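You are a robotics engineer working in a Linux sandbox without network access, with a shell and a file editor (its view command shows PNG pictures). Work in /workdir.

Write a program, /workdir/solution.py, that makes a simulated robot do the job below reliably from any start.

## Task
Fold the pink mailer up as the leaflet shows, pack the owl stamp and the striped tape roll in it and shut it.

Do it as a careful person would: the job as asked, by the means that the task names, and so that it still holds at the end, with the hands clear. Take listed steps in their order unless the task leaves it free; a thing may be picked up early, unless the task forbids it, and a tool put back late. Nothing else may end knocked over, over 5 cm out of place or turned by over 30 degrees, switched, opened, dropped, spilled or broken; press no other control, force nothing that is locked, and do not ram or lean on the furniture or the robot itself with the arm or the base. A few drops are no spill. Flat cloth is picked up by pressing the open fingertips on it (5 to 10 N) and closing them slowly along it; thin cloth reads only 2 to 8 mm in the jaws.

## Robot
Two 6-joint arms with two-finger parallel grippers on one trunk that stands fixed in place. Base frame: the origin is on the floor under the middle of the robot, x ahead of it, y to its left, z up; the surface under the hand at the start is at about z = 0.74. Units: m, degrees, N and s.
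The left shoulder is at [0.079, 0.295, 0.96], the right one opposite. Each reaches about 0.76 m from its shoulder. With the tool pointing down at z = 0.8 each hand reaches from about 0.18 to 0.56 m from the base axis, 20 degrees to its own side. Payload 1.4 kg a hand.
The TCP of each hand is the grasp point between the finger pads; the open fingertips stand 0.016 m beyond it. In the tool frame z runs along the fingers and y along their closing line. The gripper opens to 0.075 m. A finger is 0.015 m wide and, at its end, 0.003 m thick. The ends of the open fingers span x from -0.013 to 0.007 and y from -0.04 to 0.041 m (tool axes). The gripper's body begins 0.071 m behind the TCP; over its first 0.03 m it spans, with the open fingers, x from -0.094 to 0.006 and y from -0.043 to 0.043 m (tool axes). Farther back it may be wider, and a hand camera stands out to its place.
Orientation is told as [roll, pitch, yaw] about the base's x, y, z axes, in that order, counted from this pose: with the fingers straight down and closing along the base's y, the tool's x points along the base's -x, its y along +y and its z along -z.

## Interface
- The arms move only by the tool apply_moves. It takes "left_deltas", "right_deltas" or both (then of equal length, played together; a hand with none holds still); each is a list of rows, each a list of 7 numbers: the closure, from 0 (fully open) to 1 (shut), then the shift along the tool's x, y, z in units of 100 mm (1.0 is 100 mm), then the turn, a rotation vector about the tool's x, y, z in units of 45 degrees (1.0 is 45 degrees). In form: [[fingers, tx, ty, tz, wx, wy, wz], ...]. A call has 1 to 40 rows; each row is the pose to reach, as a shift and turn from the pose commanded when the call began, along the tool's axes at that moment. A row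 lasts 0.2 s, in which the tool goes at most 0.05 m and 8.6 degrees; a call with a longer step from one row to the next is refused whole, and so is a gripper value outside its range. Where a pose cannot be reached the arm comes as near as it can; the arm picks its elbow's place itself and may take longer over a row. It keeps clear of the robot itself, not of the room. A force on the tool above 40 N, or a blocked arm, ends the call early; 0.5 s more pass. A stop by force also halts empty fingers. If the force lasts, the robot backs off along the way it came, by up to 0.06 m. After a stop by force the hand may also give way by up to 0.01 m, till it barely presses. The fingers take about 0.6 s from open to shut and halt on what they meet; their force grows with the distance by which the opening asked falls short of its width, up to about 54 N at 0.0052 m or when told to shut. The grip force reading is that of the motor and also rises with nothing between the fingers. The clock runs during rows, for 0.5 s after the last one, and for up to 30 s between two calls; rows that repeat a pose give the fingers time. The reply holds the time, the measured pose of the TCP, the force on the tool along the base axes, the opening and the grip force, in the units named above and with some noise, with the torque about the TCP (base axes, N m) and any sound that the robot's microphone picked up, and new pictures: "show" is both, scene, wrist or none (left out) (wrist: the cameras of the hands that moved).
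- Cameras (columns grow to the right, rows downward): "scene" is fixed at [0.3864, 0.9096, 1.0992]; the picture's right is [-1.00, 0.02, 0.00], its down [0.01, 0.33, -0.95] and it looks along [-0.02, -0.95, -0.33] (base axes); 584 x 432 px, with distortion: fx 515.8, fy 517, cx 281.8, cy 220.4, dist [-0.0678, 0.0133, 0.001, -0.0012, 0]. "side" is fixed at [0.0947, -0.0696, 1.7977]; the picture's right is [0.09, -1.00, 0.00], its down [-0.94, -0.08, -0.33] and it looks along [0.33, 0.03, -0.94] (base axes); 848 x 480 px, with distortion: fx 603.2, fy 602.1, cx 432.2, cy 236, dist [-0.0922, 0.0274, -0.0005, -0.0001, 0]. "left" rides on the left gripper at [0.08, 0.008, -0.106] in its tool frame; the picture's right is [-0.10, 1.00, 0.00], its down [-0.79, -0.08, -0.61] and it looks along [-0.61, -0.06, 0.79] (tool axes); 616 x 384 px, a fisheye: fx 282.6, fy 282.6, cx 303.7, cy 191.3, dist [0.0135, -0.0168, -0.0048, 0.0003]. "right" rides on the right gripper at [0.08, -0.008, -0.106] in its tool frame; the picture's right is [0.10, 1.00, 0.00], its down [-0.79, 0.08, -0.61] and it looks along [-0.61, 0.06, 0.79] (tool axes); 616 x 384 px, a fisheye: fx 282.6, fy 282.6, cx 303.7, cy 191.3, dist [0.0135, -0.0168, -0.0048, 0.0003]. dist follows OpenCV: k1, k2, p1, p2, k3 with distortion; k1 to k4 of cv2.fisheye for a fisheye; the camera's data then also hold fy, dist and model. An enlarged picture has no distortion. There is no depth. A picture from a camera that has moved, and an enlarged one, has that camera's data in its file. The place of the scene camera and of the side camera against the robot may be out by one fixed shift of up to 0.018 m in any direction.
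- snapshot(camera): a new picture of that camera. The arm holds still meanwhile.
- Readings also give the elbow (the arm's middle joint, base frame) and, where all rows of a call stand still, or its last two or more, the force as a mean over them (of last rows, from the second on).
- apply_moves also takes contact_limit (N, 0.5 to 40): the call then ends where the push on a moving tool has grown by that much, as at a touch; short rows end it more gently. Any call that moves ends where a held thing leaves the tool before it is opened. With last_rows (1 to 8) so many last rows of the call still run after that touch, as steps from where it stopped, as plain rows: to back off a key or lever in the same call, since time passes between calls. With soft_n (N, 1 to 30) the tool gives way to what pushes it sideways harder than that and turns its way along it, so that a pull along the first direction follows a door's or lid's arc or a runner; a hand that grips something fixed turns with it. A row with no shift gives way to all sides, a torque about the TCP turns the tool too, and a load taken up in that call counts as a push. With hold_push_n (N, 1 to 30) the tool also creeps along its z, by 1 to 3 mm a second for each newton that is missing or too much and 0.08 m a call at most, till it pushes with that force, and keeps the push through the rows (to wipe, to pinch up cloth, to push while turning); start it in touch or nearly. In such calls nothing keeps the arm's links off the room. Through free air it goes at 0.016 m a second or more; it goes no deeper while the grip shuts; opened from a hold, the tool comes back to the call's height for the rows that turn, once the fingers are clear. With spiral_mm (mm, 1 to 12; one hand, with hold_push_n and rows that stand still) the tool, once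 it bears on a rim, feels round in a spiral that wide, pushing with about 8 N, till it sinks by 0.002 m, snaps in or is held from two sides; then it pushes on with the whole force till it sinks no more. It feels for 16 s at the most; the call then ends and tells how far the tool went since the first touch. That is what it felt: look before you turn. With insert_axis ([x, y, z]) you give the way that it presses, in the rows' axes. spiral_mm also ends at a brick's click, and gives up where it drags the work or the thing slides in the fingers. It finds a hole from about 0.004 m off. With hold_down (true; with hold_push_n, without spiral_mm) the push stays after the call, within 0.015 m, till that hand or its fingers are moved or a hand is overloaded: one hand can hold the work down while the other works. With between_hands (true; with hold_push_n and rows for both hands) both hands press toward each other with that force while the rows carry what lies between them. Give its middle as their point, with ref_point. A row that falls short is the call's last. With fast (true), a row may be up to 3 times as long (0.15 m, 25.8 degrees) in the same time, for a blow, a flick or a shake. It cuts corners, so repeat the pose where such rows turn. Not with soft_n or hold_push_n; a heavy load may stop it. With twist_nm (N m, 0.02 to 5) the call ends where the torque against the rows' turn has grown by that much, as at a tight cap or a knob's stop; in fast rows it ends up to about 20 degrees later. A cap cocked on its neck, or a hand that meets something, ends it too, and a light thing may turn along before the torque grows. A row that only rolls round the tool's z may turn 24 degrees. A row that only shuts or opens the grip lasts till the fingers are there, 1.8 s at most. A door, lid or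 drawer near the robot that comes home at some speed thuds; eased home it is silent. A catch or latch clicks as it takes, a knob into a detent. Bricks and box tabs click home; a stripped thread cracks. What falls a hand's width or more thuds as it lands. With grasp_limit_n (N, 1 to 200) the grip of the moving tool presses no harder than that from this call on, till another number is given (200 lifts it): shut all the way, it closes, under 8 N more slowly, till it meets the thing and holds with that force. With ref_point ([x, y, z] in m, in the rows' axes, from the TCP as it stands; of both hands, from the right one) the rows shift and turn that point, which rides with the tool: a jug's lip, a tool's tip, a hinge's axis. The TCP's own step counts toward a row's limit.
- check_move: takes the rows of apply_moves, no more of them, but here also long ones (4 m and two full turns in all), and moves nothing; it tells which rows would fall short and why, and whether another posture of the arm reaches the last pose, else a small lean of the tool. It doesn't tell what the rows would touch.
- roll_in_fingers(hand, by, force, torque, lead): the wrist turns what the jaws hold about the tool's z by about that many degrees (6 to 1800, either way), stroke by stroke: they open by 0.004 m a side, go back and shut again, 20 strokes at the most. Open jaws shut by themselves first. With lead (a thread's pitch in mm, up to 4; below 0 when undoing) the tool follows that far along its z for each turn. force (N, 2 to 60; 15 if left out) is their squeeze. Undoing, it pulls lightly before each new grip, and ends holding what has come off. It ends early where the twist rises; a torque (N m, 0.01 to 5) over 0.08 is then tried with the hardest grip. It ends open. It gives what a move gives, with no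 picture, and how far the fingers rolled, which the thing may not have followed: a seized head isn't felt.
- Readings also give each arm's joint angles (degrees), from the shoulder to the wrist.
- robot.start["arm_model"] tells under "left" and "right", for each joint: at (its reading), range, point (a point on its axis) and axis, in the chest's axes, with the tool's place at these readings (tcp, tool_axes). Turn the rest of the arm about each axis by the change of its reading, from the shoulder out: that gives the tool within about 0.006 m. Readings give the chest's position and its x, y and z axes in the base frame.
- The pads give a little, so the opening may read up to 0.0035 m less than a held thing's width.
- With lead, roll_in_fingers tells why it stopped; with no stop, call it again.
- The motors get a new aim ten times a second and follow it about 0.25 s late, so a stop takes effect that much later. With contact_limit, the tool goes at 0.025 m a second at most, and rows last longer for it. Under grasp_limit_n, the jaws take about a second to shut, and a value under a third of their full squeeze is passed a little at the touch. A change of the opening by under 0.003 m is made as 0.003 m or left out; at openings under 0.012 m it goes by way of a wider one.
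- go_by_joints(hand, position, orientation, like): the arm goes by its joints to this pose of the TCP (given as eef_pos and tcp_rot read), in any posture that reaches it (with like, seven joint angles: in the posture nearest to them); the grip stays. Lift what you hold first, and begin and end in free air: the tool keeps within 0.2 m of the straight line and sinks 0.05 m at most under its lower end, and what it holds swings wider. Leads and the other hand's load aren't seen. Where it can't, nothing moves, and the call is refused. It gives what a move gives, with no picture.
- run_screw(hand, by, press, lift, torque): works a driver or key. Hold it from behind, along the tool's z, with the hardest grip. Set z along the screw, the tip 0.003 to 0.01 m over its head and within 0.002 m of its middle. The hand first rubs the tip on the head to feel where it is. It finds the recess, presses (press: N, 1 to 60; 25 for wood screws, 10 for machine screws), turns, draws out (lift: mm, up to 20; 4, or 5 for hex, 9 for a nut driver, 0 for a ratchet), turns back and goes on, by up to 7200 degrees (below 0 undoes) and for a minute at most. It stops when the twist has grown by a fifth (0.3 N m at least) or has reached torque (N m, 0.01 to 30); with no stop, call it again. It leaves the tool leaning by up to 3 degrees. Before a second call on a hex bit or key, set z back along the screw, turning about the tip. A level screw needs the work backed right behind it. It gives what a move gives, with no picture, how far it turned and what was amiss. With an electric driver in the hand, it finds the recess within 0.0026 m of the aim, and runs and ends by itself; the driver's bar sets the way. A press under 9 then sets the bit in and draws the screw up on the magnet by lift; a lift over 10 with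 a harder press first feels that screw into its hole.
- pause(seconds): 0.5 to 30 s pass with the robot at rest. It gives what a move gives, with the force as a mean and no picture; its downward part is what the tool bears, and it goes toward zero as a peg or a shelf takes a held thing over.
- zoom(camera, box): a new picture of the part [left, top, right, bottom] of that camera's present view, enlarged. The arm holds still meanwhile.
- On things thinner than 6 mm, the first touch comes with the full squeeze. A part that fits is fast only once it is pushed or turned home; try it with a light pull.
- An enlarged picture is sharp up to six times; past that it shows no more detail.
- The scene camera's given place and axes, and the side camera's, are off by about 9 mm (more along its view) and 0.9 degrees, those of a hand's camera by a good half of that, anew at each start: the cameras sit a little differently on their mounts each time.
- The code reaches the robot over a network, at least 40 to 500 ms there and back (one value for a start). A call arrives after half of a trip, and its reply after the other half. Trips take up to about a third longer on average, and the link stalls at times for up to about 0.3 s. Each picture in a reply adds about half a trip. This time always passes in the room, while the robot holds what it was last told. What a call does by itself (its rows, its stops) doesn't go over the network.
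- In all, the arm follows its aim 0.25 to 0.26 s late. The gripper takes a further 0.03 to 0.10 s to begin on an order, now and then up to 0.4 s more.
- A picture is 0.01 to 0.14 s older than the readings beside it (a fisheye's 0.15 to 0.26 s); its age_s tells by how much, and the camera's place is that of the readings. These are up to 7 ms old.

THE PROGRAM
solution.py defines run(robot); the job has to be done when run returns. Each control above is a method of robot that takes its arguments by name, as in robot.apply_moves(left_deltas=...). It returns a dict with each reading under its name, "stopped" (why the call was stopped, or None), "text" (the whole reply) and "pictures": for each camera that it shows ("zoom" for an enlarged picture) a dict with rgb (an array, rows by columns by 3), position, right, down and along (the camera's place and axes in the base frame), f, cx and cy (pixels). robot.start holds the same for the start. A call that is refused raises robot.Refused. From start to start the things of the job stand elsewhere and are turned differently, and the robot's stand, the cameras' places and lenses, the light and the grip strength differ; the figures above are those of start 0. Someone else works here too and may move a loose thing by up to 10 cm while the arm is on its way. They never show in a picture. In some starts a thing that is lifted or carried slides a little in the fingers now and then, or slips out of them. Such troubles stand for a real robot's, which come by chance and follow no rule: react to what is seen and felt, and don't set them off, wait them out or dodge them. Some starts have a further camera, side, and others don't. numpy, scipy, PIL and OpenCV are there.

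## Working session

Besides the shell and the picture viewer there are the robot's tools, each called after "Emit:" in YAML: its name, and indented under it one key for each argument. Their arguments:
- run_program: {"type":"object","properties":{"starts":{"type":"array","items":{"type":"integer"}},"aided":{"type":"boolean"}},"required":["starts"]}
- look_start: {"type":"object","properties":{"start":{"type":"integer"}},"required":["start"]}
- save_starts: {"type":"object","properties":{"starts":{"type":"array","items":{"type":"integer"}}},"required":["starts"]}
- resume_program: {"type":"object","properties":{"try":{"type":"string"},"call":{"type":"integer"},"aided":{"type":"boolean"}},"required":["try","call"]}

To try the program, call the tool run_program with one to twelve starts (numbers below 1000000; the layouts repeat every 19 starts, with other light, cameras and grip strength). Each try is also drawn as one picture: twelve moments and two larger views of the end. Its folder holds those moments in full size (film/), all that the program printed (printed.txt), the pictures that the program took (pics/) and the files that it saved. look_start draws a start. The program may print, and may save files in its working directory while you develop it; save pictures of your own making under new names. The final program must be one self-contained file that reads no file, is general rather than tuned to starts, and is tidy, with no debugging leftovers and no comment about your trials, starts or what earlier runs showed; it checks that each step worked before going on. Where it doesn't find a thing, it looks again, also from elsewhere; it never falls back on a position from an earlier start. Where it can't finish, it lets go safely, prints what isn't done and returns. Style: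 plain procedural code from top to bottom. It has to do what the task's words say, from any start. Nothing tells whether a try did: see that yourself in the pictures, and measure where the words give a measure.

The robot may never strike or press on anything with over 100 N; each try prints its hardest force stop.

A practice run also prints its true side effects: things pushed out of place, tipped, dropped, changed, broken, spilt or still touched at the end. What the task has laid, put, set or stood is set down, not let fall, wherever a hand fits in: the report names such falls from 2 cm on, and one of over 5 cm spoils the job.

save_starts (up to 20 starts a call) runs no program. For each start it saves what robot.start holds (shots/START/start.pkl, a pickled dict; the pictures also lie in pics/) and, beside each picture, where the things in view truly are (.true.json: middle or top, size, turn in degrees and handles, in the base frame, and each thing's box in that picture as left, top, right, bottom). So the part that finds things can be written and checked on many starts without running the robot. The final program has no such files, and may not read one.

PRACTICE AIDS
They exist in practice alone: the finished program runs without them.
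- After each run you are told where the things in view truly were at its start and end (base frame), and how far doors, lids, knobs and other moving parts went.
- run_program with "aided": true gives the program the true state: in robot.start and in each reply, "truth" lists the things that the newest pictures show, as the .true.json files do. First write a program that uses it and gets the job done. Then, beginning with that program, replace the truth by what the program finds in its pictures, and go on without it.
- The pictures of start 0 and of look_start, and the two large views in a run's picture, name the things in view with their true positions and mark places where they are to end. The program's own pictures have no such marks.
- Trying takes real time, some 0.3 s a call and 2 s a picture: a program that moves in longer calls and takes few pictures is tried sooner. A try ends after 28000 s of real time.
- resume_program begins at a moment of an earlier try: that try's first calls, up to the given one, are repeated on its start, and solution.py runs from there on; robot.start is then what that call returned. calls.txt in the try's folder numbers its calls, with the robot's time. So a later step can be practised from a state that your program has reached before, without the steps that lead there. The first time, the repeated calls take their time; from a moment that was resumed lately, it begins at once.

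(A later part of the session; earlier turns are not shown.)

```bash
cd /workdir/dev/p; wc -l *.py; cat core.py
```

```text
   490 core.py
    80 dbg.py
    41 dry.py
     9 edges.py
    31 fake.py
    15 feas.py
   125 find.py
    13 lib.py
    35 m1.py
    62 main.py
   101 model.py
   470 ops.py
   143 pack.py
   161 place.py
    33 plans.py
    20 rep.py
     6 rs.py
   165 see.py
     4 sub.py
     9 t1.py
     6 t2.py
   148 vis.py
   141 world.py
    35 x1.py
    13 x2.py
  2356 total
import re
from contextlib import suppress
from copy import deepcopy
from itertools import product
from types import SimpleNamespace

import cv2
import numpy as np
from scipy.spatial import cKDTree
from scipy.spatial.distance import cdist
from scipy.spatial.transform import Rotation as Rot

HANDS = ('left', 'right')
OTHER = {'left': 'right', 'right': 'left'}
SIDE = {'left': -1, 'right': 1}
TABLE = 0.74
U, V, UP = np.eye(3)
NO_FORCE, NOTHING = np.zeros(3), np.zeros((0, 3))
S = SimpleNamespace(carrying=None, clicks=0, places={}, packed={}, locked=[], folds=(), tried=[], adrift=set())


class Trouble(Exception):
    """A step did not go as planned."""


# ---------------------------------------------------------------- geometry

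def unit(v):
    return np.asarray(v, float) / np.linalg.norm(v)


def cs(deg):
    return np.cos(np.radians(deg)), np.sin(np.radians(deg))


def rotv(v):
    return cv2.Rodrigues(np.asarray(v, float))[0]


def rot(axis, deg):
    return rotv(unit(axis) * np.radians(deg))


def logr(R):
    return Rot.from_matrix(R).as_rotvec()


def T(p, R):
    M = np.eye(4)
    M[:3, :3], M[:3, 3] = R, p
    return M


def apply(M, P):
    return np.asarray(P) @ M[:3, :3].T + M[:3, 3]


def frame(z, x):
    """Tool axes with the fingers along z and the tool's x as near to x as can be."""
    z = unit(z)
    x = unit(x - z * (np.asarray(x) @ z))
    return np.c_[x, np.cross(z, x), z]


def blend(A, B, t):
    return T(A[:3, 3] * (1 - t) + B[:3, 3] * t, A[:3, :3] @ rotv(logr(A[:3, :3].T @ B[:3, :3]) * t))


def apart(A, B):
    return np.linalg.norm(A[:3, 3] - B[:3, 3]), np.degrees(np.linalg.norm(logr(A[:3, :3].T @ B[:3, :3])))


# ---------------------------------------------------------------- the arms

JOINTS = [0, 1, 3, 4, 5, 6]
STIFFNESS = np.array([80, 80, 80, 10, 10, 10.])
HALF_OPEN = 0.0375
MOST_LAG = 0.088
TIP = np.array([0.001, 0, 0.016])
PARKED = {'left': np.array([-25, -20, 90, 70, 80, -50.]), 'right': np.array([5, -20, 90, 70, 110, -40.])}


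def chain(axes, points, tool, q):
    """Tool poses, joint axes and joint points for rows of joint angles."""
    q = np.radians(np.atleast_2d(q))
    R, p = np.tile(np.eye(3), (len(q), 1, 1)), np.zeros((len(q), 3))
    ax, pt = [], []
    for i in range(6):
        ax.append(R @ axes[i])
        pt.append(R @ points[i] + p)
        R = R @ Rot.from_rotvec(q[:, i:i + 1] * axes[i]).as_matrix()
        p = pt[-1] - R @ points[i]
    M = np.tile(np.eye(4), (len(q), 1, 1))
    M[:, :3, :3], M[:, :3, 3] = R, p
    return M @ tool, np.stack(ax, 1), np.stack(pt, 1)


def read_arms(start):
    """Both arm models, turned to all joints at zero."""
    S.arm = {}
    for h in HANDS:
        m, chest = start['arm_model'][h], np.array(start['chest position'])
        axes = np.array([unit(m['axis'][j]) for j in JOINTS])
        tool = T(m['tcp'] + chest, Rot.from_matrix(np.array(m['tool_axes']).T).as_matrix())
        M, ax, pt = chain(axes, np.array(m['point'])[JOINTS] + chest, tool, -np.array(m['at'])[JOINTS])
        S.arm[h] = SimpleNamespace(axes=ax[0], points=pt[0], tool=M[0], range=np.array(m['range'])[JOINTS])


def fk(h, q):
    a = S.arm[h]
    return chain(a.axes, a.points, a.tool, q)


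def ik(h, G):
    """Elbow-up joint angles for a stack of tool poses; out of reach, the elbow comes out overstretched."""
    a, s = S.arm[h], SIDE[h]
    P = a.points
    wrist = np.array([P[5, 0], P[0, 1], P[5, 2]])
    D = np.reshape(G, (-1, 4, 4)) @ np.linalg.inv(a.tool)
    W = D[:, :3, :3] @ wrist + D[:, :3, 3] - P[0]
    yaw = np.arctan2(W[:, 1], W[:, 0])
    M = Rot.from_rotvec(-yaw[:, None] * UP).as_matrix() @ D[:, :3, :3]
    pitch = np.arctan2(s * M[:, 0, 1], s * M[:, 2, 1])
    roll = np.arctan2(s * M[:, 1, 0], -s * M[:, 1, 2])
    upper, fore, link = [(b - c)[2] + 1j * (b - c)[0] for b, c in ((P[2], P[1]), (P[3], P[2]), (wrist, P[3]))]
    end = W[:, 2] + 1j * np.hypot(W[:, 0], W[:, 1]) - (P[1] - P[0]) @ [1j, 0, 1] - link * np.exp(1j * pitch)
    cosine = (abs(end) ** 2 - abs(upper) ** 2 - abs(fore) ** 2) / (2 * abs(upper) * abs(fore))
    elbow = np.arccos(np.clip(cosine, -1, 1)) - np.angle(fore / upper) - 2 * np.maximum(cosine - 1, 0)
    shoulder = np.angle(end / (upper + fore * np.exp(1j * elbow)))
    bend = np.angle(np.exp(1j * (pitch - shoulder - elbow)))
    return np.degrees(np.c_[s * yaw, shoulder, elbow, bend, np.arccos(np.clip(M[:, 1, 1], -1, 1)), roll])


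def joints(h, reply=None):
    return np.array((reply or S.last)[h + '_joint angles'])[JOINTS]


def reading(h, reply=None):
    r = reply or S.last
    return T(r[h + '_eef_pos'], Rot.from_euler('xyz', r[h + '_tcp_rot'], degrees=True).as_matrix() * [-1, 1, -1])


def true_pose(h, reply=None):
    """The tool's pose with the joint offsets that the cameras have found."""
    q = joints(h, reply)
    M = fk(h, [q, q + S.offset[h]])[0]
    return reading(h, reply) @ np.linalg.inv(M[0]) @ M[1]


def in_box(h, point=TIP):
    """Where a point of the tool is, in the mailer's frame."""
    return apply(np.linalg.inv(S.box) @ true_pose(h), point)


def way(place, R, grip, point=TIP, force=NO_FORCE):
    """A waypoint in the mailer's frame: the tool's point at that place, pushing with that force."""
    return SimpleNamespace(pose=T(place - R @ point, R), grip=grip, point=np.asarray(point), force=np.asarray(force, float))


def pushing(w, force):
    return SimpleNamespace(**{**vars(w), 'force': np.asarray(force, float)})


def shifted(w, by):
    return way(apply(w.pose, w.point) + by, w.pose[:3, :3], w.grip, w.point)


def swung(w, hinge, axis, angle):
    """A waypoint turned round a line; its force stays."""
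    R = rot(axis, angle)
    return SimpleNamespace(**{**vars(w), 'pose': T(hinge - R @ hinge, R) @ w.pose})


def grip_for(gap):
    return float(np.clip(1 - gap / (2 * HALF_OPEN), 0, 1))


def corner(R, toward, grip=1., finger=None):
    """The corner of the fingertips that leads in a direction."""
    y = HALF_OPEN * (1 - grip)
    ys = (-y - 0.0025, y + 0.0025) if finger is None else (finger * y, finger * (y + 0.0025))
    C = np.array(list(product((-0.0046, 0.0065), ys, [0.016])))
    lead = C @ R.T @ toward
    weight = np.exp((lead - lead.max()) / 0.0004)
    return weight @ C / weight.sum()


def stacked(ways):
    return SimpleNamespace(poses=np.array([w.pose for w in ways]), points=np.array([apply(w.pose, w.point) for w in ways]),
                           forces=np.array([w.force for w in ways]), grips=np.array([w.grip for w in ways]))


def aims(h, rows, box):
    """Joint angles at stacked waypoints, and the angles to command so that the soft joints give the forces there."""
    q = ik(h, box @ rows.poses)
    _, ax, pt = fk(h, q)
    torques = np.einsum('nji,ni->nj', np.cross(ax, apply(box, rows.points)[:, None] - pt), rows.forces @ box[:3, :3].T)
    return q, q - S.offset[h] + np.degrees(torques / STIFFNESS)


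# ---------------------------------------------------------------- room to move

FINGER_BALLS = np.array([(1, 1.5, 12, 4), (4, 4, -10, 5), (-16, 3, 0, 4), (-27, 5, -18, 6), (0, 8, -32, 9), (-48, 8, -34, 9),
                         (-70, 10, -46, 10), (-85, 11, -56, 10), (-4, 11, -56, 11), (-44, 11, -56, 11)]) / 1000
BODY_BALLS = np.array([(x, y, -83, 14) for x in (-8, -44, -80) for y in (-30, 0, 30)]
                      + [(-44, 0, -115, 29), (10, 0, -120, 10), (40, 0, -120, 10), (80, 0, -115, 20)]) / 1000
BALL_RADII = np.r_[np.tile(FINGER_BALLS[:, 3], 2), BODY_BALLS[:, 3], 0.045, 0.04, 0.04, 0.038, [0.033] * 4, 0.045, 0.05, [0.042] * 4]
EVERY_BALL = np.arange(len(BALL_RADII))
PAST_TIPS, BODY, ARM = np.delete(EVERY_BALL[:33], [0, 1, 2, 10, 11, 12]), EVERY_BALL[20:33], EVERY_BALL[33:]
BEAM = np.array([[-0.1, -0.42, 0.8], [0.16, 0.42, 0.86]])
RIGHTMOST = -0.46
ROOMY = 0.02


def hand_balls(M, grip):
    """Centres of the spheres that stand for fingers, gripper and camera."""
    gap = HALF_OPEN * (1 - np.broadcast_to(grip, len(M)))[:, None, None] * V
    fingers = FINGER_BALLS[:, :3] + gap
    local = np.concatenate([fingers, fingers * [1, -1, 1], np.tile(BODY_BALLS[:, :3], (len(M), 1, 1))], 1)
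    return local @ M[:, :3, :3].transpose(0, 2, 1) + M[:, None, :3, 3]


def balls(h, q, grip):
    """The hand's spheres and those of wrist, forearm and upper arm."""
    M, ax, pt = fk(h, q)
    arm = [pt[:, j] + k * ax[:, j] for j, k in ((4, -0.026), (4, 0.02), (3, -0.02), (3, 0.02))]
    forearm = pt[:, 2] - pt[:, 3]
    arm += [pt[:, 3] + t * (0.94 * forearm + 0.23 * np.cross(ax[:, 2], forearm)) for t in np.linspace(0.2, 0.95, 5)]
    arm += [pt[:, 2] + t * (pt[:, 1] - pt[:, 2]) for t in np.linspace(0, 0.8, 5)]
    return np.concatenate([hand_balls(M, grip), np.stack(arm, 1)], 1)


def balls_now(h):
    return balls(h, np.array([joints(h) + S.offset[h], ik(h, S.command[h])[0]]), S.grip[h])


def joint_room(h, q):
    """Distance from the joints' ends, at 2 mm a degree, row by row."""
    lo, hi = S.arm[h].range.T
    return 0.002 * np.minimum(q - lo - [0, 0, 14, 0, 8, 0], hi - q - [0, 0, 0, 0, 8, 0]).min(-1)


def beam_room(B):
    out = np.maximum(BEAM[0] - B, B - BEAM[1])
    return (np.linalg.norm(np.maximum(out, 0), axis=-1) + np.minimum(out.max(-1), 0) - BALL_RADII).min(-1)


def wall_room(B):
    return (B[..., 1] - RIGHTMOST - BALL_RADII).min(-1)


def gaps(B, tree, which, floor=-np.inf):
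    """Distance of some of the spheres from a cloud of points and from a floor, row by row."""
    B = B[:, which]
    return (np.minimum(B[..., 2] - floor, tree.query(B, distance_upper_bound=0.1)[0]) - BALL_RADII[which]).min(-1)


def arm_room(A, B):
    """Distance between any of some poses of one arm and any of the other's."""
    return (cdist(A.reshape(-1, 3), B.reshape(-1, 3)) - np.tile(BALL_RADII, len(A))[:, None] - np.tile(BALL_RADII, len(B))).min()


def options(make, choices, card=NOTHING, handled=NOTHING, moved=NOTHING, hands=HANDS, most=150):
    """The ways of doing a step, in the mailer's frame, in which the hand clears the card.

    Only the fingers may touch what is handled; what is moved goes with the hand from the fourth waypoint on."""
    found, trees = [], [cKDTree(points) for points in (card, handled, moved)]
    for choice in choices:
        ways, cost = make(*choice)
        if ways:
            rows = stacked(ways)
            B = hand_balls(rows.poses, rows.grips)
            room = min(gaps(B, trees[0], PAST_TIPS, 0).min() + 0.006, gaps(B, trees[1], BODY).min(), gaps(B[:4], trees[2], PAST_TIPS).min() + 0.006)
            if room > 0:
                found.append(SimpleNamespace(ways=ways, cost=cost + max(0, 0.014 - room), make=make, choice=choice))
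    found = sorted(found, key=lambda o: o.cost)[:most]
    return [SimpleNamespace(options=found, hands=hands, rows=stacked([w for o in found for w in o.ways]), card=cKDTree(np.r_[card, handled]),
                            owner=np.repeat(np.arange(len(found)), [len(o.ways) for o in found]))] if found else []


def label(h, o):
    return h, *filter(np.isscalar, o.choice)


def merit(room, cost):
    return min(room, ROOMY) + 0.15 * min(room, 0.05) - cost


def rated(groups, box, hands=HANDS):
    """The options that the arms can carry out with the mailer at this place, best first."""
    found = []
    for group, h in [(group, h) for group in groups for h in group.hands if h in hands]:
        rows, room = group.rows, np.full(len(group.options), np.inf)
        q, told = aims(h, rows, box)
        on_table = np.where(rows.forces[:, 2] < -5, apply(box, rows.points)[:, 0] - S.edge, 1)
        np.minimum.at(room, group.owner, np.min([joint_room(h, q - S.offset[h]), joint_room(h, told), on_table], 0))
        i = np.flatnonzero(room[group.owner] > 0)
        if not len(i):
            continue
        B, C = balls(h, q[i], rows.grips[i]), balls(h, told[i] + S.offset[h], rows.grips[i])
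        np.minimum.at(room, group.owner[i], np.min([
            beam_room(B), beam_room(C) - 0.008, wall_room(B), 2 * (MOST_LAG - np.linalg.norm(B[:, 1] - C[:, 1], axis=1)),
            gaps(B, S.things, EVERY_BALL) + 0.004, gaps(apply(np.linalg.inv(box), B), group.card, ARM, 0) + 0.006], 0))
        for k in np.flatnonzero(room > 0):
            own, o = group.owner[i] == k, group.options[k]
            cost = o.cost + 0.003 * S.tried.count(label(h, o))
            found.append(SimpleNamespace(**{**vars(o), 'cost': cost}, hand=h, room=room[k], balls=B[own], told=C[own]))
    return sorted(found, key=lambda o: -merit(o.room, o.cost))


def best(box, jobs):
    """The best way to do one of some jobs, each a pair of options for a working and (or None) a helping hand; None if there is none."""
    found, top, parked = None, -np.inf, {h: balls(h, PARKED[h], 0.) for h in HANDS}
    for workers, helpers in jobs:
        workers = rated(workers, box)[:40]
        helpers = helpers if helpers is None else rated(helpers, box, {OTHER[a.hand] for a in workers})
        for a in workers:
            idle = SimpleNamespace(room=1, cost=0, balls=parked[OTHER[a.hand]], told=parked[OTHER[a.hand]])
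            for b in [idle] if helpers is None else [b for b in helpers if b.hand != a.hand][:30]:
                room, cost = min(a.room, b.room), a.cost + b.cost
                if merit(room, cost) > top:
                    room = min(room, arm_room(a.balls[::2], b.balls[-1:]), arm_room(a.told[::-2], b.told[-1:]) - 0.005)
                if room > 0 and merit(room, cost) > top:
                    top = merit(room, cost)
                    found = SimpleNamespace(worker=a, helper=b, room=room, cost=cost, merit=top)
    return found


# ---------------------------------------------------------------- moving

def note(reply):
    if 'left_eef_pos' in reply:
        S.last = reply
    S.clicks += 'click' in reply['text']
    return reply


def play(poses, grips, **settings):
    """Sends commanded poses row by row; raises Trouble where the robot does not get through."""
    done, short, count = 0, 0, len(next(iter(poses.values())))
    while done < count:
        rows, part = {}, slice(done, done + 40)
        for h in poses:
            steps = np.linalg.inv(S.command[h]) @ np.array(poses[h][part])
            rows[h + '_deltas'] = np.c_[grips[h][part], steps[:, :3, 3] * 10, np.degrees(logr(steps[:, :3, :3])) / 45].tolist()
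        reply = note(S.robot.apply_moves(**rows, **settings))
        cut = re.search(r'(?:stopped in|as the arm can:) rows? (\d+)', reply['text'])
        done = min(count, done + (int(cut[1]) if cut else 40))
        for h in poses:
            S.command[h], S.grip[h] = poses[h][done - 1], grips[h][done - 1]
        if cut or reply['stopped']:
            S.adrift = set(HANDS)
        short += sum(map(float, re.findall(r'short by ([\d.]+) m', reply['text'])))
        if short > 0.015:
            raise Trouble('a pose is out of reach')
        if reply['stopped']:
            wanted, S.command = S.command, {h: reading(h) for h in HANDS}
            if S.carrying or 'left the tool' not in reply['stopped']:
                raise Trouble('a move was cut short: %s' % reply['stopped'])
            steps = np.linspace(0, 1, 5)[1:]
            play({h: [blend(S.command[h], wanted[h], t) for t in steps] for h in HANDS}, {h: [S.grip[h]] * len(steps) for h in HANDS})


def pin(h):
    """A call that is cut short leaves the commanded pose known only roughly; this sets it outright, in free air."""
    if h in S.adrift:
        angles = Rot.from_matrix(S.command[h][:3, :3] * [-1, 1, -1]).as_euler('xyz', degrees=True)
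        with suppress(S.robot.Refused):
            note(S.robot.go_by_joints(hand=h, position=S.command[h][:3, 3].tolist(), orientation=angles.tolist(), like=list(S.last[h + '_joint angles'])))
            S.adrift.remove(h)


def follow(step=0.02, turn=6., rest=0, limit=None, **ways):
    """Moves one or both hands through waypoints, together; step and turn are the most per row."""
    ways = {h: w if isinstance(w, list) else [w] for h, w in ways.items()}
    goals, poses, grips = {}, {}, {}
    for h, W in ways.items():
        q, told = aims(h, stacked(W), S.box)
        goals[h] = S.box @ np.array([w.pose for w in W]) @ np.linalg.inv(fk(h, q)[0]) @ fk(h, told + S.trim[h])[0]
        poses[h], grips[h] = [S.command[h]], [S.grip[h]]
    for k in range(max(map(len, ways.values()))):
        ends = {h: min(k, len(ways[h]) - 1) for h in ways}
        n = max(1, int(np.ceil(np.divide([apart(poses[h][-1], goals[h][ends[h]]) for h in ways], [step, turn]).max())))
        for h, j in ends.items():
            begin = poses[h][-1]
            poses[h] += [blend(begin, goals[h][j], (i + 1) / n) for i in range(n)]
            grips[h] += list(np.linspace(grips[h][-1], ways[h][j].grip, n + 1)[1:])
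    play({h: p[1:] + p[-1:] * rest for h, p in poses.items()}, {h: g[1:] + g[-1:] * rest for h, g in grips.items()},
         **({} if limit is None else {'grasp_limit_n': limit}))


def retrim(h, w, gain=1., most=3.):
    """Takes what the joints fall short of a waypoint into the next commands; gives the miss of its point."""
    short = aims(h, stacked([w]), S.box)[0][0] - ik(h, true_pose(h))[0]
    S.trim[h] = np.clip(S.trim[h] + gain * short, -most, most)
    return np.linalg.norm(in_box(h, w.point) - apply(w.pose, w.point))


def settle(h, w, within=0.001):
    """Brings a hand to a waypoint in free air, against the joints' friction."""
    for _ in range(4):
        follow(rest=1, **{h: w})
        if np.linalg.norm(in_box(h, w.point) - apply(w.pose, w.point)) < within:
            return
        retrim(h, w)


def track(h, ways, step=0.005):
    """Follows waypoints one by one, making up for what the hand falls short of each."""
    for w in ways:
        follow(step, 4, **{h: w})
        line('t %s' % np.round(apply(w.pose, w.point) * 1000), h, w.point)  #D
        if retrim(h, w, 0.7, np.array([2.5, 2.5, 2.5, 7, 7, 7])) > 0.016:
            raise Trouble('the %s hand is held up' % h)


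def standing(h, grip=None):
    """The waypoint at which a hand stands."""
    here = np.linalg.inv(S.box) @ true_pose(h)
    return way(apply(here, TIP), here[:3, :3], S.grip[h] if grip is None else grip)


def draw_back(h, grip, back, up):
    """A hand stops pushing, opens where it stands and leaves backward and upward, as far as the robot's body lets it."""
    S.trim[h] = np.zeros(6)
    free = standing(h, grip)
    for share in (1, 0.7, 0.4, 0):
        out = [shifted(free, -back * share * t * free.pose[:3, 2] + up * z * UP) for t, z in ((0.7, 0.2), (1, 1))]
        q = aims(h, stacked(out), S.box)[1]
        if min(joint_room(h, q).min(), beam_room(balls(h, q + S.offset[h], grip)).min()) > 0.003:
            break
    follow(0.005, **{h: standing(h)})
    follow(0.008, limit=None if S.carrying == h else 200, **{h: [free, free, free, *out]})


def joint_line(h, a, b):
    return np.linspace(a, b, 2 + int(max(np.abs(a - b).max() / 4, *np.divide(apart(*fk(h, [a, b])[0]), [0.015, 5]))))[1:]


def free_route(h, begin, end, grips):
    """The shortest roomy way between two postures; it may be tight only near its ends, and only if they are."""
    card, other = cKDTree(apply(S.box, card_points(PANELS))), balls_now(OTHER[h])
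    load = 0.035 * (S.carrying == h)

    def rooms(q):
        found = []
        for grip in grips:
            B = balls(h, q + S.offset[h], grip)
            things = [np.minimum(gaps(B, tree, EVERY_BALL, TABLE), tree.query(B[:, [0, 10]].mean(1))[0] - load) for tree in (card, S.things)]
            found.append(np.c_[things[0], things[1], beam_room(B), wall_room(B), [arm_room(b[None], other) for b in B]])
        return np.min(found, 0), B[:, 0]

    (first, last), tips = rooms(np.array([begin, end]))

    def roomy(q, gain):
        room, tip = rooms(q)
        near = [at - 0.003 + gain * np.linalg.norm(tip - there, axis=1)[:, None] for at, there in zip((first, last), tips)]
        return (room >= np.minimum(ROOMY, np.minimum(*near))).all()

    dice, (lo, hi), centre = np.random.default_rng(0), S.arm[h].range.T, (begin + end) / 2
    middle = np.clip(centre + dice.normal(size=(400, 6)) * [20, 25, 20, 20, 20, 20] * dice.uniform(0.1, 1.2, (400, 1)), lo + 12, hi - 12)
    routes = [[begin, m, end] for m in [centre, *middle]]
    routes += [r for r in ([begin, begin + m - centre, end + m - centre, end] for m in middle) if joint_room(h, np.array(r[1:3])).min() > 0.01]
    routes.sort(key=lambda r: np.linalg.norm(np.diff(r, axis=0) * [2, 2, 2, 1, 1, 0.5], axis=1).sum())
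    for gain, route in product((0.15, 0), routes):
        if roomy(np.array(route[1:-1]), gain):
            path = np.concatenate([joint_line(h, a, b) for a, b in zip(route, route[1:])])
            if roomy(path, gain):
                return path
    raise Trouble('no free way for the %s hand' % h)


def travel(h, goal, grip=None):
    """Takes a hand through free air to a waypoint, or to joint angles with a grip."""
    pin(h)
    S.trim[h] = np.zeros(6)
    end, grip = (aims(h, stacked([goal]), S.box)[1][0], goal.grip) if grip is None else (goal, grip)
    poses, M = [S.command[h]], fk(h, free_route(h, ik(h, S.command[h])[0], end, {grip, S.grip[h]}))[0]
    for here, ahead in zip(M, [*M[1:], None]):
        while (np.divide(apart(poses[-1], here), [0.045, 8.]) > 1).any():
            poses.append(blend(poses[-1], here, 0.9 / np.divide(apart(poses[-1], here), [0.045, 8.]).max()))
        if ahead is None or (np.divide(apart(poses[-1], ahead), [0.04, 8.]) > 1).any():
            poses.append(here)
    poses = poses[1:] + poses[-1:]
    play({h: poses}, {h: [grip] * len(poses)})


def park(h):
    if apart(S.command[h], fk(h, PARKED[h])[0][0])[0] > 0.01:
        travel(h, PARKED[h], S.grip[h] if S.carrying == h else 0.)
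```

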